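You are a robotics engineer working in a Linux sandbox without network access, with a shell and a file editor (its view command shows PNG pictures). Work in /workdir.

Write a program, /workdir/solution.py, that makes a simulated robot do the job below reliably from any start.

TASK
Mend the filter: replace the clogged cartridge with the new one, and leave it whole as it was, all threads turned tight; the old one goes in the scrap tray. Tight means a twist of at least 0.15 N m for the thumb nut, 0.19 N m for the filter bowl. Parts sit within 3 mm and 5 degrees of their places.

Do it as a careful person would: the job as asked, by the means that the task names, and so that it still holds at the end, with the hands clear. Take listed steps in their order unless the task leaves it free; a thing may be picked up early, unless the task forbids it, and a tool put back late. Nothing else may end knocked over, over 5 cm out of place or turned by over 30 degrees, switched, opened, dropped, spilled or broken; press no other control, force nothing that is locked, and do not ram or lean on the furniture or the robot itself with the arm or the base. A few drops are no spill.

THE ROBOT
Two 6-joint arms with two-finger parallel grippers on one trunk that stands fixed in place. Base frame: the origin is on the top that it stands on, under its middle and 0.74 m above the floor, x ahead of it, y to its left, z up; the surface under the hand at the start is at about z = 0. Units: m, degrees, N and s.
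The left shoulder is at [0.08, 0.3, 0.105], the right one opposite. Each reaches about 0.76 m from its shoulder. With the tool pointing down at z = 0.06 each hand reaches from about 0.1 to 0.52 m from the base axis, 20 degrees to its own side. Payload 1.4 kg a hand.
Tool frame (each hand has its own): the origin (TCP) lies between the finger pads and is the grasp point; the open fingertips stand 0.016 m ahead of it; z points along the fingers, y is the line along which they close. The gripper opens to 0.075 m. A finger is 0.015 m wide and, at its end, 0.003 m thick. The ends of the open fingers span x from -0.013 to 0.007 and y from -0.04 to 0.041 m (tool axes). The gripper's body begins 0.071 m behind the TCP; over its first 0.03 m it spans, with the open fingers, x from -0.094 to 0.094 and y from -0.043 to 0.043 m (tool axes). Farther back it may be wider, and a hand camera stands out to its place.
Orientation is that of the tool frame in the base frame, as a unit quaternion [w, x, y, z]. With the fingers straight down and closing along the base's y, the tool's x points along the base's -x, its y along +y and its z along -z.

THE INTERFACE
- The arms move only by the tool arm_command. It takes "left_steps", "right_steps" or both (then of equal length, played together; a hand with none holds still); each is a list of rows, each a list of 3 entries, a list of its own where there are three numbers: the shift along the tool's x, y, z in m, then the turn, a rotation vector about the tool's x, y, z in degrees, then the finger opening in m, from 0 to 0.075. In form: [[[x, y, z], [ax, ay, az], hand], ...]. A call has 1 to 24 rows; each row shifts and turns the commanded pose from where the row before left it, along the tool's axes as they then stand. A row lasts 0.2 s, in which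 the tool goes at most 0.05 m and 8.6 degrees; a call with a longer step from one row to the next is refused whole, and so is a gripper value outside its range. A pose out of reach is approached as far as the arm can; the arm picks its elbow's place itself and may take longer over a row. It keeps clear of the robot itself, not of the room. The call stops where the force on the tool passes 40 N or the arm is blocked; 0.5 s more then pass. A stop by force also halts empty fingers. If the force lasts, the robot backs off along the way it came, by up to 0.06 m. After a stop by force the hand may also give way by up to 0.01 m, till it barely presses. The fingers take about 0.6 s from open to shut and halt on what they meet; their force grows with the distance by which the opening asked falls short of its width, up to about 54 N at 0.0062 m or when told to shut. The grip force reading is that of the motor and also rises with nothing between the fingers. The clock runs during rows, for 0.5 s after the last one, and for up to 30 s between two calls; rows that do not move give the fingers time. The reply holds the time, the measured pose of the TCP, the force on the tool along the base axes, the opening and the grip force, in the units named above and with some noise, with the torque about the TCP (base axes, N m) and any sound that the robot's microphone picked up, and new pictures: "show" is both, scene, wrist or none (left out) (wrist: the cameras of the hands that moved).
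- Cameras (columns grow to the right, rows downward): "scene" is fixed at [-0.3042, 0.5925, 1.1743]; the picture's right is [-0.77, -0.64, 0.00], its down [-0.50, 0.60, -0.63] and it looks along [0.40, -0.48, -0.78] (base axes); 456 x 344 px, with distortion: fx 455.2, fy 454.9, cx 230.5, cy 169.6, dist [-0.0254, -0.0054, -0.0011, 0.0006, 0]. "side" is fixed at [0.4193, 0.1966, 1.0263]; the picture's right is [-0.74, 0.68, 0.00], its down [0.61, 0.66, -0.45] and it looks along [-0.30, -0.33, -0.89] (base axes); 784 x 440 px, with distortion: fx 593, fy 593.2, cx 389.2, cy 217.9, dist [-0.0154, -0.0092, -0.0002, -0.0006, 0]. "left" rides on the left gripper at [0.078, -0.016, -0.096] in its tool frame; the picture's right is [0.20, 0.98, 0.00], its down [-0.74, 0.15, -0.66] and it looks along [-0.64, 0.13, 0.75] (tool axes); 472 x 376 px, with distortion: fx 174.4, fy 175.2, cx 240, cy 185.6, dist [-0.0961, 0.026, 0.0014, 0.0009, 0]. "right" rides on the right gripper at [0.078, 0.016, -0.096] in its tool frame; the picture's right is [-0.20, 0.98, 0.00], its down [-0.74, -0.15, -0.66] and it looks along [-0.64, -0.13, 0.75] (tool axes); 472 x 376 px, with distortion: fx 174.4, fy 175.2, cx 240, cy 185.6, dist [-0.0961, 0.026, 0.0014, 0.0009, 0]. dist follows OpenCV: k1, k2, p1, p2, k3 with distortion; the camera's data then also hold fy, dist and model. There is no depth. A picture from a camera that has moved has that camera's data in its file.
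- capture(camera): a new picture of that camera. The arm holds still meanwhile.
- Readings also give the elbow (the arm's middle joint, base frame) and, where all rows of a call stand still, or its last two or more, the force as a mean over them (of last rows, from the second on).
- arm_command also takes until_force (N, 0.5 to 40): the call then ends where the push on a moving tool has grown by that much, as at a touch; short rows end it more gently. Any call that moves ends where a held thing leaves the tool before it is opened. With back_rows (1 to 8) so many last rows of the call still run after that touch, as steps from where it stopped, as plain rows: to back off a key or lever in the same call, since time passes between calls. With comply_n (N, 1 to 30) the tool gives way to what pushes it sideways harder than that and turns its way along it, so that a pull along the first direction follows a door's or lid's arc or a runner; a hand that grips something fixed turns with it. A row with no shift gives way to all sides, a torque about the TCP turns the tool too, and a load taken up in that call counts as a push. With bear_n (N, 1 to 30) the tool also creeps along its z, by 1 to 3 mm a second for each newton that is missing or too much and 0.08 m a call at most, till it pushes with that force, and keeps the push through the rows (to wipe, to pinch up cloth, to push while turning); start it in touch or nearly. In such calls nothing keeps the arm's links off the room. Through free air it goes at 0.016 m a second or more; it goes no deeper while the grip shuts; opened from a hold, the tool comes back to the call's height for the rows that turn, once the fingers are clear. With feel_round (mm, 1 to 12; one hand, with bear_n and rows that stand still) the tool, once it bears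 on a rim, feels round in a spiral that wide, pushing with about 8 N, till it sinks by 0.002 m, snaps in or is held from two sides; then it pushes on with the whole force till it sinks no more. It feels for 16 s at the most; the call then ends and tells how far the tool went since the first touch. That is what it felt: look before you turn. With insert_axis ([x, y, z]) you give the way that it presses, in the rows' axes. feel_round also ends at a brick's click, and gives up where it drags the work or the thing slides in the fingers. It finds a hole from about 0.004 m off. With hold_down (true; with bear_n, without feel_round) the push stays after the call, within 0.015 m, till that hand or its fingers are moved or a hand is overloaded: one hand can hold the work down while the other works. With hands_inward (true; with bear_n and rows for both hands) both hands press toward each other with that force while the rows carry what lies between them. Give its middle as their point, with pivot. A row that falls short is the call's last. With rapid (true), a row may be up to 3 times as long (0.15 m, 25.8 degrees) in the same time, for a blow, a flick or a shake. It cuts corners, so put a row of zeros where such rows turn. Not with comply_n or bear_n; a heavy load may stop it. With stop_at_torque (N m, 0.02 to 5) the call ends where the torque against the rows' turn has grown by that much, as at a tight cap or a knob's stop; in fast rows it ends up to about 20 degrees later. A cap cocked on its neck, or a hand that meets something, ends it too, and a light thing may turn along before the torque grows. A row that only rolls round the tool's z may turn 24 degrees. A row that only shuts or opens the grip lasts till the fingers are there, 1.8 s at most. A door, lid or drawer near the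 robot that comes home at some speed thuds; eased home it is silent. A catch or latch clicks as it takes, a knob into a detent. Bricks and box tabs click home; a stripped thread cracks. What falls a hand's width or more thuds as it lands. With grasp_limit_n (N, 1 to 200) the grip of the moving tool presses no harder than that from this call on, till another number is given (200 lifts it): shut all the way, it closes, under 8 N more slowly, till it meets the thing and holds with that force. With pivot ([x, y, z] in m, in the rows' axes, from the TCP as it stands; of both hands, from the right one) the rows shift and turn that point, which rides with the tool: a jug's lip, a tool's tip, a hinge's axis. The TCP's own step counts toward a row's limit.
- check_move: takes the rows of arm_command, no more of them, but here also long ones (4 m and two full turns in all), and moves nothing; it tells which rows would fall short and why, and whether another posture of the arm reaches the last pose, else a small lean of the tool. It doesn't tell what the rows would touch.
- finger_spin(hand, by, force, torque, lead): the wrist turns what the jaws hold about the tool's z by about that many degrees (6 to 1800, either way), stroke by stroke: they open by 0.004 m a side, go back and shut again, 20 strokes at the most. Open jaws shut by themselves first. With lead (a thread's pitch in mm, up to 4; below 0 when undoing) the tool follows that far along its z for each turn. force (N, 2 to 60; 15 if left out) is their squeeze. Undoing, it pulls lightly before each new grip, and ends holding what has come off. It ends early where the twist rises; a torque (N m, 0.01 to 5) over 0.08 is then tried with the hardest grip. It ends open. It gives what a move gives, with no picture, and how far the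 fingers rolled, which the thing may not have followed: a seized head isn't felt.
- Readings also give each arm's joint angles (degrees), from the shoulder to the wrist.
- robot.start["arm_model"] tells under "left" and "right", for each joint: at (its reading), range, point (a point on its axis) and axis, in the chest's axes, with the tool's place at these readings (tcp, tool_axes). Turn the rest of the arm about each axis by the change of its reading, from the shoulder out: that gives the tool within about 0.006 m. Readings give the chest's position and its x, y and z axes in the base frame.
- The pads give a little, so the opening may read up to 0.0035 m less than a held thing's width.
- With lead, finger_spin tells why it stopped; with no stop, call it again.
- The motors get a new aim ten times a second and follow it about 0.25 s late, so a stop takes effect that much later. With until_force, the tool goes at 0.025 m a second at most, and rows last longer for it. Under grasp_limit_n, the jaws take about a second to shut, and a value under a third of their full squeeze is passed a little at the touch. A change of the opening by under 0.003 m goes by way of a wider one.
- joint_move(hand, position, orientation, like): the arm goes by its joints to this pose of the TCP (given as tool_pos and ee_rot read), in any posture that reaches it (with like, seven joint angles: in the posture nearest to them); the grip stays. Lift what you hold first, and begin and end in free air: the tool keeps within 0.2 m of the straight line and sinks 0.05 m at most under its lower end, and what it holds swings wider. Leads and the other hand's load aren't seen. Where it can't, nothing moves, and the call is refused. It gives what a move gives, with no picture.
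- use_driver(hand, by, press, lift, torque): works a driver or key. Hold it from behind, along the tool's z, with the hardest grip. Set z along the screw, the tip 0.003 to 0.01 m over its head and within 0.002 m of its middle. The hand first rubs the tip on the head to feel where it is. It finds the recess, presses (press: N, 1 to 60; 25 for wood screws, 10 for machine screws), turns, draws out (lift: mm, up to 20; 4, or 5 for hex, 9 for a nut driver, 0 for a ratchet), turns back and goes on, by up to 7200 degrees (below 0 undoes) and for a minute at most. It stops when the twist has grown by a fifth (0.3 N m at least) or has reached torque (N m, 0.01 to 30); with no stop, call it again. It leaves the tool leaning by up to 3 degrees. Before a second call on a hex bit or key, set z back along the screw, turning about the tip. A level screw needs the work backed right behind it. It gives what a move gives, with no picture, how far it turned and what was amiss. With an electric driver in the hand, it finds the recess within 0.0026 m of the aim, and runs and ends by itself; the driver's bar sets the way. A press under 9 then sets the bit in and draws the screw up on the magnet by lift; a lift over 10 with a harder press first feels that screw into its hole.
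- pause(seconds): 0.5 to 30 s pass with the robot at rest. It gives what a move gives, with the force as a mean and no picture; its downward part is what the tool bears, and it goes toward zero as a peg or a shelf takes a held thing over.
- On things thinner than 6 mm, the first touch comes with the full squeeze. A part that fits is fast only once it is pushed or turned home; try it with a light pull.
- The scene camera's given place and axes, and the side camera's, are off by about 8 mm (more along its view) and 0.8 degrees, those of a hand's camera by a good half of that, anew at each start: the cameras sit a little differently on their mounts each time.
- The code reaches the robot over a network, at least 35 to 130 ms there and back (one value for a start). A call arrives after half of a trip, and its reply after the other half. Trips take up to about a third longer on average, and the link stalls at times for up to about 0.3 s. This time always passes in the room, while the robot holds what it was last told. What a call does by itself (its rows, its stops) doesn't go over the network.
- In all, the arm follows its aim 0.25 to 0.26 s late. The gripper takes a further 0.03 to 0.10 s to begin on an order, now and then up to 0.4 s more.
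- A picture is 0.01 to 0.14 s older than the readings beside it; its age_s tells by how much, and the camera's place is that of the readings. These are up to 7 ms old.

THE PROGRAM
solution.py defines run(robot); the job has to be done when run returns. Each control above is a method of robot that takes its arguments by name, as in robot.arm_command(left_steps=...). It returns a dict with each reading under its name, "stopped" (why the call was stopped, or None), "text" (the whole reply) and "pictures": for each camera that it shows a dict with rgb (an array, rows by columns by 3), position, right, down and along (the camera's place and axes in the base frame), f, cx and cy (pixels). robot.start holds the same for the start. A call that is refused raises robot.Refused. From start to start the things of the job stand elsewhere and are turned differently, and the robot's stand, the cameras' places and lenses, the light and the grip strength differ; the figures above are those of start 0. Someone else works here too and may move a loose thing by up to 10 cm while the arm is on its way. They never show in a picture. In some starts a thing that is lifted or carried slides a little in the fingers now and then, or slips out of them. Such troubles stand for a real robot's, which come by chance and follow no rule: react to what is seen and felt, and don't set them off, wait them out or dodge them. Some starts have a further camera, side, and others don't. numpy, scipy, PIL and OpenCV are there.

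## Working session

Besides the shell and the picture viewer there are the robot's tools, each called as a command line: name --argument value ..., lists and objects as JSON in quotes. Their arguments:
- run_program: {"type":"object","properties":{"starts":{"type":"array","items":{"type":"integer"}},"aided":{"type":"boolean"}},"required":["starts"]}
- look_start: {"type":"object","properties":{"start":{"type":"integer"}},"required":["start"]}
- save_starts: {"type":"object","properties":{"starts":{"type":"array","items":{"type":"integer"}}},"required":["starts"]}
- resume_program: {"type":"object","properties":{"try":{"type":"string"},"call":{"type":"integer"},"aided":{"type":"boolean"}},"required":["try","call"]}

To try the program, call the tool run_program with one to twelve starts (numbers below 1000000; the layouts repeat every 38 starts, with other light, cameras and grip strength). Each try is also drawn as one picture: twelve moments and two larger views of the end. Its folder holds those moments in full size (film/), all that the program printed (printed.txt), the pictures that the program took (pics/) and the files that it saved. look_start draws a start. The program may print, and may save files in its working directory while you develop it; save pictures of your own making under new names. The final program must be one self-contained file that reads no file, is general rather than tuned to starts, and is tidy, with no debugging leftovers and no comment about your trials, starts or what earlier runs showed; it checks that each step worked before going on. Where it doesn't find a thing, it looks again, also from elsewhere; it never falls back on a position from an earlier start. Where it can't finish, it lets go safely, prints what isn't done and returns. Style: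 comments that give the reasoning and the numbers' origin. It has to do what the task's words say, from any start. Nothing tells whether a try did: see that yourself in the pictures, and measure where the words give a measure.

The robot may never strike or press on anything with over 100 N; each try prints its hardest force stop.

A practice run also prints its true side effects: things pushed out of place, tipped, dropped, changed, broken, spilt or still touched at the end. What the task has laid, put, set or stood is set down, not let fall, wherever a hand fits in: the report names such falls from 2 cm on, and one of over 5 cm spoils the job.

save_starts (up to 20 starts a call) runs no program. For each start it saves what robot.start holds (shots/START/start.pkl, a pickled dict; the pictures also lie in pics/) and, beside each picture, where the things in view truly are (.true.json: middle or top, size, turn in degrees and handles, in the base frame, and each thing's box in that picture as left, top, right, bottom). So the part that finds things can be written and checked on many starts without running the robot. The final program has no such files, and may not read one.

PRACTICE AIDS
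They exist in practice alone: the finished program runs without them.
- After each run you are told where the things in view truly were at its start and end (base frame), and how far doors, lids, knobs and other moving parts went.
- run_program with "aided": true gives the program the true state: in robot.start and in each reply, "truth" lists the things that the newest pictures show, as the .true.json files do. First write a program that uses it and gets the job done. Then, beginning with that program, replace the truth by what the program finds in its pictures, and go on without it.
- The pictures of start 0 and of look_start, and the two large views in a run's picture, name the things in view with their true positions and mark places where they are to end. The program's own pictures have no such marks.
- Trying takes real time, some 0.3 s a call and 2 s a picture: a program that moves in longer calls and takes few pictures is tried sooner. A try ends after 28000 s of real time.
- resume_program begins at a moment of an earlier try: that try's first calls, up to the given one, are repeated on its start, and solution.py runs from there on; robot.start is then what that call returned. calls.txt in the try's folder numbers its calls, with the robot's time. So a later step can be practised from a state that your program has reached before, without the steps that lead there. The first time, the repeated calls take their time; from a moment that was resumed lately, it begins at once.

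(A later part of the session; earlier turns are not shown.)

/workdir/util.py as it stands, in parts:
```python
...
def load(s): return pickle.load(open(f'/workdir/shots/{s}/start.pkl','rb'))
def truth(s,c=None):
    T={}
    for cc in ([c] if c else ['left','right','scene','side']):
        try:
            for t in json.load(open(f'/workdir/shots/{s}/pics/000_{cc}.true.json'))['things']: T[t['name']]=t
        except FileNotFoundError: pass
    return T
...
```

View /workdir/view/w.png

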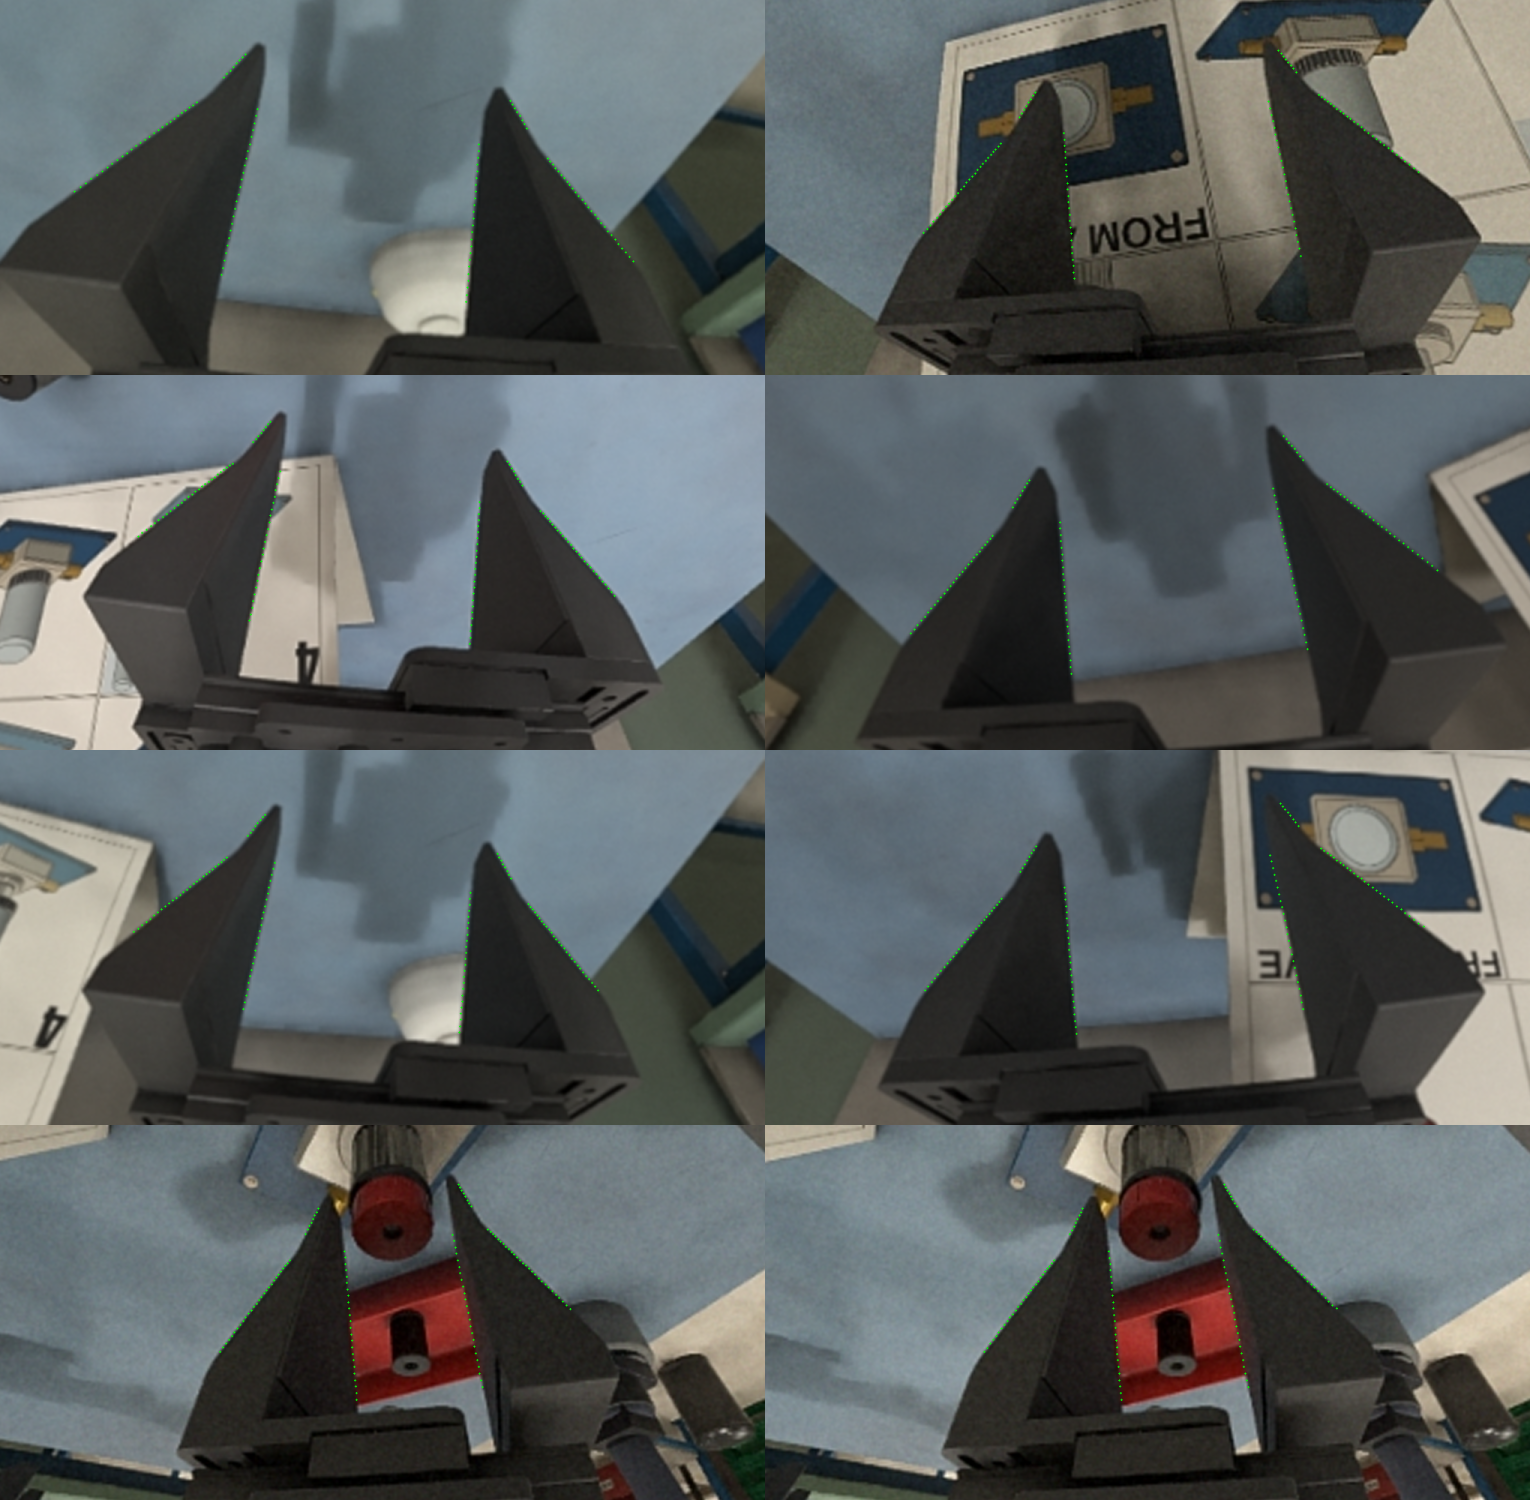

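```bash
cd /workdir && python - <<'E'
from util import *
np.set_printoptions(suppress=True,linewidth=200,precision=3)
d=load(0)
for h in('left','right'):
    m=d['arm_model'][h]
    for k in m: print(h,k,np.array(m[k]).tolist())
B={'L':np.array([.06,.3]),'R':np.array([.06,-.3])}
for s in range(38):
    T=truth(s);f=np.array(T['filter bowl']['centre'][:2]) if 'filter bowl' in T else None
    g=lambda n:np.array(T[n]['centre'][:2]) if n in T else np.array([np.nan]*2)
    dd=lambda p:'%s L%.2f R%.2f'%(p,*[np.linalg.norm(p-B[k]) for k in'LR'])
    print(s,'F',dd(f),'| C',dd(g('cartridge')),'| T',dd(g('scrap tray')),'| lf',g('leaflet'),T['leaflet']['yaw'],'| mask',g('dust mask'))
E
```

```text
left at [0.39, 25.67, 0.0, 75.99, 79.15, 89.68, 0.42]
left range [[-148.0, 173.0], [-88.0, 118.0], [0.0, 0.0], [2.0, 175.0], [-88.0, 88.0], [2.0, 178.0], [-118.0, 118.0]]
left point [[0.06, 0.3, -0.0409], [0.08, 0.2998, 0.0], [0.08, 0.2998, 0.0], [0.1943, 0.2991, 0.238], [0.4464, 0.2973, 0.2473], [0.4849, 0.2971, 0.1727], [0.4449, 0.2972, 0.138]]
left axis [[0.0, 0.0, -1.0], [0.0068, 1.0, 0.0], [0.0, 0.0, 0.0], [0.0068, 1.0, 0.0], [0.0068, 1.0, 0.0], [0.9999, -0.0068, -0.014], [0.014, 0.0055, 0.9999]]
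left slides [False, False, False, False, False, False, False]
left tcp [0.3991, 0.2964, 0.0076]
left tool_axes [[-0.9999, -0.0005, 0.014], [-0.0006, 1.0, -0.0055], [-0.014, -0.0055, -0.9999]]
right at [0.39, 26.42, 0.0, 73.41, 81.75, 89.64, 0.3]
right range [[-148.0, 173.0], [-88.0, 118.0], [0.0, 0.0], [2.0, 175.0], [-88.0, 88.0], [2.0, 178.0], [-118.0, 118.0]]
right point [[0.06, -0.3, -0.0409], [0.08, -0.2998, 0.0], [0.08, -0.2998, 0.0], [0.1975, -0.299, 0.2365], [0.4491, -0.2973, 0.2537], [0.4866, -0.2971, 0.1786], [0.4461, -0.2971, 0.1444]]
right axis [[0.0, 0.0, 1.0], [-0.0069, 1.0, 0.0], [0.0, 0.0, 0.0], [-0.0069, 1.0, 0.0], [-0.0069, 1.0, 0.0], [-0.9996, -0.0069, 0.0277], [-0.0278, 0.0061, -0.9996]]
right slides [False, False, False, False, False, False, False]
right tcp [0.3985, -0.2964, 0.0147]
right tool_axes [[-0.9996, -0.0016, 0.0278], [-0.0015, 1.0, 0.0061], [-0.0278, 0.0061, -0.9996]]
0 F [ 0.27 -0.1 ] L0.45 R0.29 | C [ 0.235 -0.317] L0.64 R0.18 | T [0.159 0.061] L0.26 R0.37 | lf [ 0.499 -0.218] -90.0 | mask [0.65 0.4 ]
1 F [0.22 0.05] L0.30 R0.38 | C [0.337 0.106] L0.34 R0.49 | T [0.221 0.242] L0.17 R0.57 | lf [0.537 0.106] -71.0 | mask [0.6  0.55]
2 F [ 0.27 -0.1 ] L0.45 R0.29 | C [ 0.147 -0.226] L0.53 R0.11 | T [0.224 0.168] L0.21 R0.50 | lf [ 0.547 -0.076] -102.0 | mask [0.65 0.4 ]
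3 F [ 0.22 -0.05] L0.38 R0.30 | C [ 0.236 -0.211] L0.54 R0.20 | T [0.244 0.186] L0.22 R0.52 | lf [ 0.542 -0.009] -101.0 | mask [0.6  0.45]
4 F [0.27 0.  ] L0.37 R0.37 | C [ 0.3   -0.207] L0.56 R0.26 | T [0.225 0.252] L0.17 R0.58 | lf [ 0.539 -0.114] -98.0 | mask [0.65 0.5 ]
5 F [ 0.17 -0.05] L0.37 R0.27 | C [ 0.022 -0.121] L0.42 R0.18 | T [0.233 0.195] L0.20 R0.52 | lf [0.498 0.072] -87.0 | mask [0.55 0.45]
6 F [0.332 0.163] L0.30 R0.54 | C [ 0.242 -0.028] L0.38 R0.33 | T [0.467 0.41 ] L0.42 R0.82 | lf [ 0.5   -0.011] -130.0 | mask [nan nan]
7 F [0.27 0.  ] L0.37 R0.37 | C [ 0.142 -0.194] L0.50 R0.13 | T [0.25  0.205] L0.21 R0.54 | lf [ 0.607 -0.109] -78.0 | mask [0.65 0.5 ]
8 F [0.27 0.  ] L0.37 R0.37 | C [ 0.326 -0.225] L0.59 R0.28 | T [0.349 0.197] L0.31 R0.57 | lf [0.57  0.042] -77.0 | mask [0.65 0.5 ]
9 F [0.27 0.  ] L0.37 R0.37 | C [ 0.331 -0.176] L0.55 R0.30 | T [0.252 0.239] L0.20 R0.57 | lf [0.56  0.116] -103.0 | mask [0.65 0.5 ]
10 F [0.332 0.163] L0.30 R0.54 | C [0.168 0.106] L0.22 R0.42 | T [0.403 0.369] L0.35 R0.75 | lf [ 0.525 -0.023] -123.0 | mask [nan nan]
11 F [0.27 0.  ] L0.37 R0.37 | C [ 0.352 -0.163] L0.55 R0.32 | T [0.281 0.205] L0.24 R0.55 | lf [ 0.546 -0.028] -73.0 | mask [0.65 0.5 ]
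12 F [0.332 0.163] L0.30 R0.54 | C [0.271 0.021] L0.35 R0.38 | T [0.458 0.418] L0.42 R0.82 | lf [ 0.5   -0.039] -123.0 | mask [nan nan]
13 F [0.27 0.  ] L0.37 R0.37 | C [ 0.244 -0.188] L0.52 R0.22 | T [0.241 0.279] L0.18 R0.61 | lf [ 0.511 -0.01 ] -89.0 | mask [0.65 0.5 ]
14 F [ 0.22 -0.05] L0.38 R0.30 | C [ 0.321 -0.244] L0.60 R0.27 | T [0.177 0.145] L0.19 R0.46 | lf [0.444 0.09 ] -85.0 | mask [0.6  0.45]
15 F [0.27 0.  ] L0.37 R0.37 | C [ 0.269 -0.13 ] L0.48 R0.27 | T [0.22  0.228] L0.18 R0.55 | lf [ 0.543 -0.008] -100.0 | mask [0.65 0.5 ]
16 F [ 0.27 -0.1 ] L0.45 R0.29 | C [ 0.241 -0.305] L0.63 R0.18 | T [0.19  0.117] L0.22 R0.44 | lf [ 0.546 -0.218] -74.0 | mask [0.65 0.4 ]
17 F [ 0.22 -0.05] L0.38 R0.30 | C [ 0.272 -0.224] L0.57 R0.23 | T [0.231 0.216] L0.19 R0.54 | lf [ 0.482 -0.135] -76.0 | mask [0.6  0.45]
18 F [0.332 0.163] L0.30 R0.54 | C [0.19  0.076] L0.26 R0.40 | T [0.422 0.394] L0.37 R0.78 | lf [0.519 0.011] -124.0 | mask [nan nan]
19 F [0.22 0.  ] L0.34 R0.34 | C [ 0.187 -0.184] L0.50 R0.17 | T [0.305 0.201] L0.26 R0.56 | lf [0.566 0.011] -79.0 | mask [0.6 0.5]
20 F [ 0.27 -0.05] L0.41 R0.33 | C [ 0.341 -0.183] L0.56 R0.30 | T [0.139 0.11 ] L0.21 R0.42 | lf [ 0.585 -0.124] -105.0 | mask [0.65 0.45]
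21 F [0.22 0.1 ] L0.26 R0.43 | C [0.31  0.092] L0.33 R0.46 | T [0.225 0.367] L0.18 R0.69 | lf [0.553 0.105] -83.0 | mask [0.6 0.6]
22 F [ 0.27 -0.1 ] L0.45 R0.29 | C [ 0.298 -0.382] L0.72 R0.25 | T [0.212 0.182] L0.19 R0.51 | lf [ 0.495 -0.236] -96.0 | mask [0.65 0.4 ]
23 F [0.27 0.  ] L0.37 R0.37 | C [ 0.242 -0.241] L0.57 R0.19 | T [0.249 0.254] L0.19 R0.59 | lf [0.599 0.12 ] -92.0 | mask [0.65 0.5 ]
24 F [0.332 0.163] L0.30 R0.54 | C [0.228 0.047] L0.30 R0.39 | T [0.426 0.407] L0.38 R0.80 | lf [ 0.498 -0.022] -139.0 | mask [nan nan]
25 F [ 0.27 -0.1 ] L0.45 R0.29 | C [ 0.134 -0.209] L0.51 R0.12 | T [0.199 0.114] L0.23 R0.44 | lf [ 0.6   -0.087] -89.0 | mask [0.65 0.4 ]
26 F [0.27 0.  ] L0.37 R0.37 | C [ 0.191 -0.086] L0.41 R0.25 | T [0.256 0.238] L0.21 R0.57 | lf [ 0.529 -0.061] -77.0 | mask [0.65 0.5 ]
27 F [ 0.22 -0.05] L0.38 R0.30 | C [ 0.198 -0.207] L0.53 R0.17 | T [0.218 0.164] L0.21 R0.49 | lf [ 0.411 -0.166] -93.0 | mask [0.6  0.45]
28 F [0.27 0.  ] L0.37 R0.37 | C [ 0.121 -0.134] L0.44 R0.18 | T [0.307 0.185] L0.27 R0.54 | lf [ 0.568 -0.078] -105.0 | mask [0.65 0.5 ]
29 F [ 0.27 -0.1 ] L0.45 R0.29 | C [ 0.255 -0.241] L0.58 R0.20 | T [0.229 0.169] L0.21 R0.50 | lf [ 0.483 -0.077] -89.0 | mask [0.65 0.4 ]
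30 F [0.27 0.05] L0.33 R0.41 | C [ 0.266 -0.191] L0.53 R0.23 | T [0.254 0.31 ] L0.19 R0.64 | lf [ 0.568 -0.034] -107.0 | mask [0.65 0.55]
31 F [0.17 0.05] L0.27 R0.37 | C [ 0.227 -0.102] L0.44 R0.26 | T [0.25  0.322] L0.19 R0.65 | lf [0.512 0.005] -82.0 | mask [0.55 0.55]
32 F [ 0.27 -0.05] L0.41 R0.33 | C [ 0.262 -0.191] L0.53 R0.23 | T [0.225 0.132] L0.24 R0.46 | lf [ 0.613 -0.039] -96.0 | mask [0.65 0.45]
33 F [0.27 0.  ] L0.37 R0.37 | C [ 0.14  -0.177] L0.48 R0.15 | T [0.377 0.23 ] L0.32 R0.62 | lf [0.593 0.001] -94.0 | mask [0.65 0.5 ]
34 F [0.27 0.  ] L0.37 R0.37 | C [ 0.149 -0.124] L0.43 R0.20 | T [0.243 0.208] L0.20 R0.54 | lf [ 0.597 -0.116] -78.0 | mask [0.65 0.5 ]
35 F [0.22 0.05] L0.30 R0.38 | C [0.355 0.047] L0.39 R0.46 | T [0.314 0.224] L0.27 R0.58 | lf [0.564 0.09 ] -102.0 | mask [0.6  0.55]
36 F [ 0.27 -0.2 ] L0.54 R0.23 | C [ 0.349 -0.353] L0.71 R0.29 | T [0.17  0.064] L0.26 R0.38 | lf [ 0.59  -0.297] -109.0 | mask [0.65 0.3 ]
37 F [0.332 0.163] L0.30 R0.54 | C [ 0.216 -0.004] L0.34 R0.33 | T [0.381 0.405] L0.34 R0.77 | lf [0.589 0.06 ] -124.0 | mask [nan nan]
```

```bash
mkdir -p /workdir/src && cd /workdir && cat > mot.py <<'E'
import numpy as np, pickle
from scipy.spatial.transform import Rotation
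inv=np.linalg.inv
def rotation(v): return Rotation.from_rotvec(v).as_matrix()
def turn_of(R): return Rotation.from_matrix(R).as_rotvec()
def pose(R=np.eye(3),p=(0,0,0)):
    T=np.eye(4);T[:3,:3]=R;T[:3,3]=p;return T
def about_z(a): return rotation([0,0,np.radians(a)])
DOWN=np.diag([-1.,1,-1])
class Chain:
    J=[0,1,3,4,5,6]
    def __init__(s,start,side):
        m=start['arm_model'][side];c=np.array(start['chest position'])
        s.at=np.array(m['at'])[s.J];s.lim=np.array(m['range'])[s.J];s.pt=np.array(m['point'])[s.J]+c
        s.ax=np.array(m['axis'])[s.J];s.ax/=np.linalg.norm(s.ax,axis=1,keepdims=True)
        s.home=pose(Rotation.from_matrix(np.array(m['tool_axes']).T).as_matrix(),m['tcp']+c);s.base=s.pt[0,:2]
    def fk(s,q):
        T=np.eye(4);A=[];P=[]
        for R,a,p in zip(rotation(s.ax*np.radians(q-s.at)[:,None]),s.ax,s.pt):
            A.append(T[:3,:3]@a);P.append(T[:3,:3]@p+T[:3,3]);T=T@pose(R,p-R@p)
        T=T@s.home;A=np.array(A);P=np.array(P)
        return T,np.c_[np.cross(A,T[:3,3]-P),A].T,P
    def ik(s,T,margin=2):
        az,r,z,tilt,spin=s.split(T)
        q=np.array([-az*np.sign(-s.ax[0,2]),0,100,80,90,0.]);q[0]=az*np.sign(s.ax[0,2]);q[5]=spin*np.sign(s.ax[5,2])
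        for i in range(40):
            now,J,_=s.fk(q);e=np.r_[T[:3,3]-now[:3,3],turn_of(T[:3,:3]@now[:3,:3].T)*.2];J[3:]*=.2
            if np.linalg.norm(e)<1e-4:break
            d=np.degrees(J.T@np.linalg.solve(J@J.T+1e-5*np.eye(6),e));q+=d*min(1,25/abs(d).max())
        return q,np.linalg.norm(e)<1e-3 and (q>s.lim[:,0]+margin).all() and (q<s.lim[:,1]-margin).all()
    def split(s,T):
        d=T[:2,3]-s.base;az=np.degrees(np.arctan2(d[1],d[0]));R=about_z(-az)@T[:3,:3]@DOWN
        n=np.cross([0,0,1],R[:,2]);tilt=n*np.arccos(np.clip(R[2,2],-1,1))/max(np.linalg.norm(n),1e-9)
        return az,np.hypot(*d),T[2,3],tilt,np.degrees(turn_of(rotation(-tilt)@R)[2])
    def join(s,az,r,z,tilt,spin):
        R=about_z(az);return pose(R@rotation(tilt)@about_z(spin)@DOWN,R@[r,0,z]+[*s.base,0])
    def at_point(s,p,lean=0,spin=0):
        az,r,z,_,_=s.split(pose(DOWN,p));return s.join(az,r,z,np.radians([0,-lean,0]),spin)
    def least_lean(s,p,spin=0,margin=3):
        for lean in range(0,60,2):
            if s.ik(s.at_point(p,lean,spin),margin)[1]: return lean
class Hand:
    def __init__(s,robot,side,log):
        s.robot,s.side,s.log=robot,side,log;s.chain=Chain(robot.start,side);s.take(robot.start);s.aim=s.read.copy();s.op=.075
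    def take(s,r):
        w,x,y,z=r[s.side+'_ee_rot'];s.read=pose(Rotation.from_quat([x,y,z,w]).as_matrix(),r[s.side+'_tool_pos']);s.r=r
    def go(s,T,show='none',tag=''):
        a,b=s.chain.split(s.aim),s.chain.split(T)
        for n in range(1,200):
            path=[s.chain.join(*[u+(v-u)*k/n for u,v in zip(a,b)]) for k in range(n+1)]
            D=[inv(p)@q for p,q in zip(path,path[1:])]
            rows=[[list(d[:3,3]),list(np.degrees(turn_of(d[:3,:3]))),s.op] for d in D]
            if max(max(np.linalg.norm(r[0])/.03,np.linalg.norm(r[1])/8.4) for r in rows)<1:break
        rows+=[[[0,0,0],[0,0,0],s.op]]
        for k in range(0,len(rows),24):
            r=s.robot.arm_command(**{s.side+'_steps':rows[k:k+24]},show=show if k+24>=len(rows) else 'none')
        s.aim=T;s.take(r);s.log.append((s.side,tag,T,r))
        print(s.side,tag,r['clock'],np.round((s.read-T)[:3,3]*1000,1),np.round(np.degrees(turn_of(s.read[:3,:3]@T[:3,:3].T)),1),r[s.side+'_joint angles'],r['stopped'] or '',[l for l in r['text'].split('\n') if not l.startswith(('left_','right_','chest','clock'))] or '')
        return r
E
python - <<'E'
import sys; sys.path.insert(0,'/workdir')
from mot import *; from util import load
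np.set_printoptions(suppress=True,linewidth=200,precision=1)
for side in('right','left'):
  c=Chain(load(0),side)
  print(c.ik(c.at_point([*(c.base+[.25,.05]),.1],0,60)))
for spin in (0,45,90,110):
  print('spin',spin)
  for z in(.02,.04,.09,.115,.135,.15,.165,.18,.2,.25,.3):
    print(z,[c.least_lean([*(c.base+[r,0]),z],spin) for r in(.08,.11,.15,.2,.25,.3,.33,.366,.4,.45,.5,.55)])
E
cat > solution.py <<'E'
import sys; sys.path.insert(0,'/workdir')
from mot import *
def run(robot):
    log=[];H={s:Hand(robot,s,log) for s in('left','right')}
    f=np.array([t for t in robot.start['truth'] if t['name']=='filter bowl'][0]['centre'][:2])
    for s,h in H.items():
        c=h.chain;az,r,z,t,sp=c.split(h.aim)
        h.go(c.join(az,r-.03,.15,np.radians([0,-10,0]),0))
        h.go(c.join(az,.2,.22,np.radians([0,-15,0]),0))
        h.go(c.join(-40 if s=='left' else 40,.17,.22,np.radians([0,-15,0]),0),'wrist','survey')
    for cam in('scene','side'):
        try: log.append((cam,'fixed',None,robot.capture(camera=cam)))
        except robot.Refused as e: print(e)
    hs=sorted(H.values(),key=lambda h:np.linalg.norm(h.chain.base-f))
    for k,h in enumerate(hs):
        c=h.chain;az,r,_,_,_=c.split(pose(DOWN,[*f,0]))
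        def at(az,r,z,spin=0,more=0,tag=''):
            p=c.join(az,r,z,np.zeros(3),0)[:3,3];h.go(c.at_point(p,c.least_lean(p,spin)+more,spin),'wrist',tag)
        at(az,min(r-.05,.35),.19)
        if k==0:
            for spin in(0,55,110,0,-55,-110): at(az,r,.165,spin,tag='over')
            at(az,r,.18,0,15)
            at(az,.2,.18); at(az+30,.22,.14,-45); at(az+30,.22,.18,-45);at(az-30,.22,.18,45); at(az-30,.22,.14,45)
        else:
            at(az,min(r,.45),.18); at(az,.2,.16)
        h.go(c.join(0,.17,.22,np.radians([0,-15,0]),0))
    pickle.dump((robot.start,log),open('log.pkl','wb'))
E
```

```text
(array([ 19.1,   1.9, 108.3,  69.8,  90. , -52.2]), np.True_)
(array([-19.1,   1.9, 108.3,  69.8,  90. ,  52.2]), np.True_)
spin 0
0.02 [0, 0, 0, 0, 0, 0, 0, 0, 0, 0, 8, 20]
0.04 [0, 0, 0, 0, 0, 0, 0, 0, 0, 0, 10, 22]
0.09 [0, 0, 0, 0, 0, 0, 0, 0, 0, 6, 16, 26]
0.115 [0, 0, 0, 0, 0, 0, 0, 0, 4, 10, 18, 28]
0.135 [10, 0, 0, 0, 0, 0, 0, 2, 6, 12, 22, 32]
0.15 [18, 6, 0, 0, 0, 0, 2, 6, 8, 14, 24, 32]
0.165 [26, 12, 4, 0, 0, 2, 4, 8, 12, 18, 26, 34]
0.18 [30, 18, 10, 6, 4, 6, 8, 10, 14, 20, 28, 36]
0.2 [36, 26, 16, 12, 10, 10, 12, 14, 18, 22, 30, 40]
0.25 [48, 40, 30, 24, 22, 22, 22, 24, 26, 32, 38, 48]
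0.3 [56, 50, 42, 36, 32, 32, 32, 34, 36, 40, 48, 56]
spin 45
0.02 [0, 0, 0, 0, 0, 0, 0, 0, 0, 0, 6, 18]
0.04 [0, 0, 0, 0, 0, 0, 0, 0, 0, 0, 8, 18]
0.09 [0, 0, 0, 0, 0, 0, 0, 0, 0, 4, 12, 24]
0.115 [0, 0, 0, 0, 0, 0, 0, 0, 2, 8, 16, 26]
0.135 [14, 0, 0, 0, 0, 0, 0, 2, 4, 10, 18, 28]
0.15 [None, 8, 0, 0, 0, 0, 2, 4, 8, 14, 20, 30]
0.165 [None, 16, 6, 2, 0, 2, 4, 6, 10, 16, 22, 32]
0.18 [None, 22, 12, 6, 4, 6, 6, 10, 12, 18, 24, 34]
0.2 [56, 30, 18, 12, 10, 10, 10, 12, 16, 20, 28, 36]
0.25 [None, None, 32, 24, 22, 20, 20, 22, 24, 28, 36, 44]
0.3 [None, None, 44, 36, 32, 30, 30, 32, 34, 38, 44, 52]
spin 90
0.02 [0, 0, 0, 0, 0, 0, 0, 0, 0, 0, 0, 10]
0.04 [0, 0, 0, 0, 0, 0, 0, 0, 0, 0, 2, 12]
0.09 [0, 0, 0, 0, 0, 0, 0, 0, 0, 0, 8, 16]
0.115 [None, 0, 0, 0, 0, 0, 0, 0, 0, 4, 10, 18]
0.135 [None, 10, 0, 0, 0, 0, 0, 0, 2, 6, 12, 22]
0.15 [None, 18, 4, 0, 0, 0, 0, 2, 4, 8, 14, 24]
0.165 [None, None, 10, 2, 0, 2, 2, 4, 6, 10, 16, 26]
0.18 [None, None, 14, 8, 4, 4, 6, 6, 8, 14, 18, 26]
0.2 [None, None, 22, 12, 10, 8, 8, 10, 12, 16, 22, 30]
0.25 [None, None, 38, 24, 20, 18, 18, 20, 20, 24, 30, 38]
0.3 [None, None, None, 36, 30, 28, 28, 28, 30, 32, 38, 46]
spin 110
0.02 [0, 0, 0, 0, 0, 0, 0, 0, 0, 0, 0, 6]
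0.04 [0, 0, 0, 0, 0, 0, 0, 0, 0, 0, 0, 8]
0.09 [None, 0, 0, 0, 0, 0, 0, 0, 0, 0, 6, 12]
0.115 [None, 6, 0, 0, 0, 0, 0, 0, 0, 2, 8, 16]
0.135 [None, None, 2, 0, 0, 0, 0, 0, 0, 4, 10, 18]
0.15 [None, None, 8, 0, 0, 0, 0, 0, 2, 6, 12, 20]
0.165 [None, None, 12, 4, 0, 0, 2, 4, 6, 10, 14, 22]
0.18 [None, None, 18, 8, 4, 4, 4, 6, 8, 12, 16, 24]
0.2 [None, None, 24, 14, 10, 8, 8, 10, 10, 14, 20, 26]
0.25 [None, None, None, 26, 20, 18, 18, 18, 20, 22, 26, 34]
0.3 [None, None, None, 36, 30, 28, 26, 26, 28, 30, 34, 42]
```

run_program --starts '[1,2,4,5,6,9,21,27,30,31,36,37]' --aided true

```text
start 1: the program ran to its end; ended at 48 s after 26 calls; force stops 0; side effects: none; picture: runs/014_start1/film.png
truly, at the start (base frame, m): cartridge middle [0.337, 0.106, 0.022], turned 2.0 degrees; thumb nut middle [0.22, 0.05, 0.103], turned -90.0 degrees; filter bowl middle [0.22, 0.05, 0.084], turned -90.0 degrees; clogged cartridge middle [0.22, 0.05, 0.074], turned -90.0 degrees; scrap top [0.221, 0.242, 0.004], turned -85.0 degrees; scrap tray middle [0.221, 0.242, 0.018], turned -85.0 degrees; leaflet middle [0.537, 0.106, 0.133], turned -71.0 degrees; dust mask middle [0.6, 0.55, 0.032], turned -70.0 degrees
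truly, at the end (base frame, m): cartridge middle [0.337, 0.106, 0.022], turned 2.0 degrees; thumb nut middle [0.22, 0.05, 0.103], turned -90.0 degrees; filter bowl middle [0.22, 0.05, 0.084], turned -90.0 degrees; clogged cartridge middle [0.22, 0.05, 0.074], turned -90.0 degrees; scrap top [0.221, 0.242, 0.004], turned -85.0 degrees; scrap tray middle [0.221, 0.242, 0.018], turned -85.0 degrees; leaflet middle [0.537, 0.106, 0.133], turned -71.0 degrees
14.2 [-0.1  0.3 -0.4] [ 0.2  0.1 -0.1] [50.9, 10.3, 0.0, 84.1, 83.7, 89.8, 48.3]  ["left joints allow a turn about the tool's z of: [180.0, -70.0]"]
left over 16.3 [ 1.5 -0.8  0.1] [-0.1 -0.1  0.2] [48.9, 3.5, 0.0, 91.9, 84.5, 90.0, 101.7]  ["left joints allow a turn about the tool's z of: [230.0, -10.0]"]
left over 20.1 [-0.3  1.1  0.2] [-0.1 -0.2  0.1] [57.3, 13.8, 0.0, 79.5, 84.6, 90.1, 0.1]  ["left joints allow a turn about the tool's z of: [120.0, -120.0]"]
left over 22.3 [-0.1  0.8 -0.3] [0.5 0.2 0.4] [63.8, 10.6, 0.0, 83.8, 84.1, 90.3, -48.2]  ["left joints allow a turn about the tool's z of: [70.0, -180.0]"]
left over 24.5 [ 0.8 -0.3  0.2] [ 0.  -0.1  0.2] [65.7, 3.5, 0.0, 91.9, 84.6, 90.2, -101.4]  ["left joints allow a turn about the tool's z of: [10.0, -230.0]"]
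left  28.1 [ 0.8  0.7 -0.1] [ 0.3 -0.1 -0.1] [57.4, -3.1, 0.0, 95.1, 67.3, 90.2, -0.1]  ["left joints allow a turn about the tool's z of: [120.0, -120.0]"]
left  29.6 [-0.8 -2.1  0.5] [-0.5 -0.2 -0.1] [57.8, -10.2, 0.0, 100.3, 83.5, 89.9, 0.3]  ["left joints allow a turn about the tool's z of: [130.0, -130.0]"]
left  31.4 [-2.2  0.3  0.2] [-0.2  0.1  0.1] [34.5, -4.5, 0.0, 105.4, 79.1, 89.8, -37.8]  ["left joints allow a turn about the tool's z of: [80.0, -170.0]"]
left  32.7 [ 0.1 -1.1 -0.3] [-0.3  0.   0.1] [34.8, -6.5, 0.0, 97.8, 84.6, 90.3, -37.5]  ["left joints allow a turn about the tool's z of: [80.0, -170.0]"]
left  35.1 [ 1.2  0.7 -0.5] [-0.2 -0.2 -0.1] [79.8, -6.7, 0.0, 98.0, 84.6, 89.7, 37.4]  ["left joints allow a turn about the tool's z of: [170.0, -80.0]"]
left  36.2 [-0.4  0.9  1. ] [-0.4  0.3 -0.1] [80.1, -4.6, 0.0, 105.4, 78.9, 89.7, 37.7]  ["left joints allow a turn about the tool's z of: [170.0, -80.0]"]
left  39.4 [ 0.9 -1.  -1.6] [-0.1  0.1 -0.1] [0.3, -21.1, 0.0, 98.9, 87.3, 90.0, 0.2]  ["left joints allow a turn about the tool's z of: [50.0, -50.0]"]
right  41.8 [1.3 0.5 1.4] [ 0.6  0.1 -0.1] [65.1, 16.5, 0.0, 69.4, 83.6, 89.7, -0.2]  ["right joints allow a turn about the tool's z of: [120.0, -120.0]"]
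right  43.0 [ 1.7  0.1 -0.1] [ 0.2  0.1 -0.2] [65.1, 27.2, 0.0, 57.1, 83.6, 89.7, -0.1]  ["right joints allow a turn about the tool's z of: [120.0, -120.0]"]
right  45.1 [1.6 2.5 0.1] [ 0.4  0.1 -0.1] [65.2, -5.3, 0.0, 101.7, 83.3, 89.8, -0.1]  ["right joints allow a turn about the tool's z of: [130.0, -120.0]"]
right  47.5 [ 2.5 -1.5 -2.5] [-0.1  0.3  0.1] [-0.4, -20.7, 0.0, 98.9, 87.1, 90.0, -0.5]  ["right joints allow a turn about the tool's z of: [60.0, -60.0]"]

start 2: the program ran to its end; ended at 50 s after 26 calls; force stops 0; side effects: none; picture: runs/014_start2/film.png
truly, at the start (base frame, m): cartridge middle [0.147, -0.226, 0.022], turned -3.0 degrees; thumb nut middle [0.27, -0.1, 0.103], turned -90.0 degrees; filter bowl middle [0.27, -0.1, 0.084], turned -90.0 degrees; clogged cartridge middle [0.27, -0.1, 0.074], turned -90.0 degrees; scrap top [0.224, 0.168, 0.004], turned -107.0 degrees; scrap tray middle [0.224, 0.168, 0.018], turned -107.0 degrees; leaflet middle [0.547, -0.076, 0.133], turned -102.0 degrees; dust mask middle [0.65, 0.4, 0.032], turned -70.0 degrees
truly, at the end (base frame, m): cartridge middle [0.147, -0.226, 0.022], turned -3.0 degrees; thumb nut middle [0.27, -0.1, 0.103], turned -90.0 degrees; filter bowl middle [0.27, -0.1, 0.084], turned -90.0 degrees; clogged cartridge middle [0.27, -0.1, 0.074], turned -90.0 degrees; scrap top [0.224, 0.168, 0.004], turned -107.0 degrees; scrap tray middle [0.224, 0.168, 0.018], turned -107.0 degrees; leaflet middle [0.547, -0.076, 0.133], turned -102.0 degrees
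[ 1.  1. -1.] [-0.2  0.3 -0. ] [50.2, 9.3, 0.0, 85.4, 83.6, 90.1, -48.4]  ["right joints allow a turn about the tool's z of: [180.0, -70.0]"]
right over 17.5 [ 2.4  1.6 -1.2] [-0.  -0.1  0. ] [52.0, 2.4, 0.0, 93.4, 84.3, 90.1, -101.6]  ["right joints allow a turn about the tool's z of: [230.0, -10.0]"]
right over 21.2 [-1.   0.1  0.1] [-0.1  0.1  0.4] [43.8, 12.6, 0.0, 81.1, 84.5, 90.0, -0.2]  ["right joints allow a turn about the tool's z of: [120.0, -120.0]"]
right over 23.5 [-0.4 -0.  -1.1] [-0.2  0.2  0.4] [37.1, 9.0, 0.0, 85.9, 83.6, 89.8, 48.1]  ["right joints allow a turn about the tool's z of: [70.0, -180.0]"]
right over 25.8 [ 1.5  1.2 -1. ] [ 0.2  0.  -0.1] [35.0, 2.1, 0.0, 93.5, 84.2, 89.9, 101.5]  ["right joints allow a turn about the tool's z of: [10.0, -230.0]"]
right  29.4 [-0.8  0.1 -0.7] [-0.   0.7 -0.4] [43.4, -4.5, 0.0, 96.4, 67.5, 89.6, 0.3]  ["right joints allow a turn about the tool's z of: [120.0, -120.0]"]
right  30.9 [2.4 0.2 0. ] [-0.1 -0.2  0.1] [43.4, -9.8, 0.0, 100.2, 83.5, 90.2, -0.3]  ["right joints allow a turn about the tool's z of: [130.0, -130.0]"]
right  32.8 [ 0.1 -0.7  1.8] [-0.1 -0.   0.1] [66.5, -4.1, 0.0, 104.8, 79.4, 90.1, 37.7]  ["right joints allow a turn about the tool's z of: [80.0, -170.0]"]
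right  34.1 [ 0.6  0.5 -1.7] [-0.3 -0.1  0.2] [66.3, -6.2, 0.0, 97.9, 84.6, 89.7, 37.4]  ["right joints allow a turn about the tool's z of: [80.0, -170.0]"]
right  36.6 [1.4 1.5 0.2] [ 0.1 -0.   0. ] [21.2, -6.1, 0.0, 97.3, 84.8, 90.5, -37.5]  ["right joints allow a turn about the tool's z of: [170.0, -80.0]"]
right  37.9 [-1.1 -0.1  1.9] [-0.3 -0.2  0.2] [20.9, -4.4, 0.0, 105.1, 79.3, 90.3, -37.8]  ["right joints allow a turn about the tool's z of: [170.0, -80.0]"]
right  40.3 [ 1.8  0.4 -1.8] [-0.5  0.3  0.3] [0.7, -20.8, 0.0, 98.7, 87.4, 90.5, 0.2]  ["right joints allow a turn about the tool's z of: [50.0, -50.0]"]
left  42.8 [0.3 0.6 2.1] [-0.1  0.   0.2] [62.2, 18.4, 0.0, 66.7, 82.8, 90.0, 0.1]  ["left joints allow a turn about the tool's z of: [120.0, -120.0]"]
left  44.5 [0.6 0.9 2. ] [-0.2 -0.2  0.3] [62.2, 37.3, 0.0, 41.2, 81.4, 90.1, 0.2]  ["left joints allow a turn about the tool's z of: [120.0, -120.0]"]
left  47.2 [ 1.  -0.1 -0.5] [-0.1 -0.1 -0.1] [62.2, -5.6, 0.0, 102.1, 83.5, 90.1, -0.2]  ["left joints allow a turn about the tool's z of: [120.0, -120.0]"]
left  49.7 [ 0.9  0.8 -1.5] [ 0.1 -0.1 -0.2] [-0.2, -21.2, 0.0, 99.0, 87.2, 90.0, -0.4]  ["left joints allow a turn about the tool's z of: [50.0, -50.0]"]

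start 4: the program ran to its end; ended at 48 s after 26 calls; force stops 0; side effects: none; picture: runs/014_start4/film.png
truly, at the start (base frame, m): cartridge middle [0.3, -0.207, 0.022], turned 0.0 degrees; thumb nut middle [0.27, 0.0, 0.103], turned -90.0 degrees; filter bowl middle [0.27, 0.0, 0.084], turned -90.0 degrees; clogged cartridge middle [0.27, 0.0, 0.074], turned -90.0 degrees; scrap top [0.225, 0.252, 0.004], turned -100.0 degrees; scrap tray middle [0.225, 0.252, 0.018], turned -100.0 degrees; leaflet middle [0.539, -0.114, 0.133], turned -98.0 degrees; dust mask middle [0.65, 0.5, 0.032], turned -70.0 degrees
truly, at the end (base frame, m): cartridge middle [0.3, -0.207, 0.022], turned 0.0 degrees; thumb nut middle [0.27, 0.0, 0.103], turned -90.0 degrees; filter bowl middle [0.27, 0.0, 0.084], turned -90.0 degrees; clogged cartridge middle [0.27, 0.0, 0.074], turned -90.0 degrees; scrap top [0.225, 0.252, 0.004], turned -100.0 degrees; scrap tray middle [0.225, 0.252, 0.018], turned -100.0 degrees; leaflet middle [0.539, -0.114, 0.133], turned -98.0 degrees
.0]"]
left over 15.0 [ 0.4  0.2 -1.4] [ 0.1 -0.  -0.3] [49.5, 23.0, 0.0, 67.7, 83.5, 89.5, 49.2]  ["left joints allow a turn about the tool's z of: [170.0, -60.0]"]
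left over 17.2 [ 0.7 -0.2 -1.4] [0.2 0.3 0.1] [47.9, 15.5, 0.0, 78.6, 82.3, 89.4, 102.9]  ["left joints allow a turn about the tool's z of: [80.0, -10.0]"]
left over 20.8 [ 0.3  0.4 -1.2] [-0.1  0.2  0.5] [54.8, 25.3, 0.0, 63.7, 83.1, 89.8, 0.3]  ["left joints allow a turn about the tool's z of: [120.0, -120.0]"]
left over 23.0 [ 0.  -0.3 -1.5] [0.3 0.5 0.3] [60.4, 23.5, 0.0, 67.0, 84.0, 90.4, -49.3]  ["left joints allow a turn about the tool's z of: [60.0, -170.0]"]
left over 25.2 [-0.2 -1.  -1.2] [0.2 0.3 0.1] [62.0, 15.5, 0.0, 78.5, 82.4, 90.4, -102.9]  ["left joints allow a turn about the tool's z of: [10.0, -80.0]"]
left  28.8 [-0.4  0.4 -0.9] [ 0.4  0.  -0.1] [55.1, 8.3, 0.0, 84.1, 62.9, 90.2, 0.0]  ["left joints allow a turn about the tool's z of: [120.0, -120.0]"]
left  30.8 [ 0.5 -1.1  1.5] [-0.4  0.   0.3] [54.9, -10.1, 0.0, 100.1, 83.7, 89.8, 0.2]  ["left joints allow a turn about the tool's z of: [130.0, -130.0]"]
left  32.6 [-2.  -0.4  2.6] [-0.  -0.3  0.1] [32.4, -4.6, 0.0, 105.0, 79.4, 90.1, -37.5]  ["left joints allow a turn about the tool's z of: [80.0, -170.0]"]
left  33.7 [ 0.  -0.4 -2.2] [0.1 0.3 0.1] [32.4, -6.3, 0.0, 98.2, 84.5, 90.4, -37.5]  ["left joints allow a turn about the tool's z of: [80.0, -170.0]"]
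left  36.1 [ 1.4 -2.7  0.1] [-0.2 -0.3 -0.3] [77.6, -6.1, 0.0, 97.4, 84.5, 89.7, 37.3]  ["left joints allow a turn about the tool's z of: [170.0, -80.0]"]
left  37.3 [-0.7  1.1  1.2] [-0.2  0.3  0. ] [77.8, -4.5, 0.0, 105.2, 79.1, 89.6, 37.8]  ["left joints allow a turn about the tool's z of: [170.0, -80.0]"]
left  40.5 [ 1.  -0.3 -1.9] [ 0.1  0.1 -0.2] [0.2, -21.1, 0.0, 99.0, 87.2, 90.1, 0.1]  ["left joints allow a turn about the tool's z of: [50.0, -50.0]"]
right  42.5 [-0.3 -0.7  0.4] [ 0.1 -0.  -0.2] [54.9, 12.0, 0.0, 75.3, 82.6, 89.9, 0.1]  ["right joints allow a turn about the tool's z of: [120.0, -120.0]"]
right  43.7 [-0.5 -0.2  0.9] [ 0.4 -0.3 -0.1] [55.0, 23.5, 0.0, 62.2, 83.8, 90.0, 0.1]  ["right joints allow a turn about the tool's z of: [120.0, -120.0]"]
right  45.6 [0.9 2.7 0.5] [0.1 0.1 0. ] [55.1, -5.2, 0.0, 101.5, 83.6, 89.9, 0.1]  ["right joints allow a turn about the tool's z of: [120.0, -120.0]"]
right  47.8 [ 1.4  0.  -1.4] [-0.2  0.1  0.1] [0.3, -21.0, 0.0, 98.8, 87.3, 90.3, 0.2]  ["right joints allow a turn about the tool's z of: [40.0, -40.0]"]

start 5: the program ran to its end; ended at 49 s after 26 calls; force stops 0; side effects: none; picture: runs/014_start5/film.png
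truly, at the start (base frame, m): cartridge middle [0.022, -0.121, 0.022], turned 113.0 degrees; thumb nut middle [0.17, -0.05, 0.103], turned -90.0 degrees; filter bowl middle [0.17, -0.05, 0.084], turned -90.0 degrees; clogged cartridge middle [0.17, -0.05, 0.074], turned -90.0 degrees; scrap top [0.233, 0.195, 0.004], turned -116.0 degrees; leaflet middle [0.498, 0.072, 0.133], turned -87.0 degrees; scrap tray middle [0.233, 0.195, 0.018], turned -116.0 degrees; dust mask middle [0.55, 0.45, 0.032], turned -70.0 degrees
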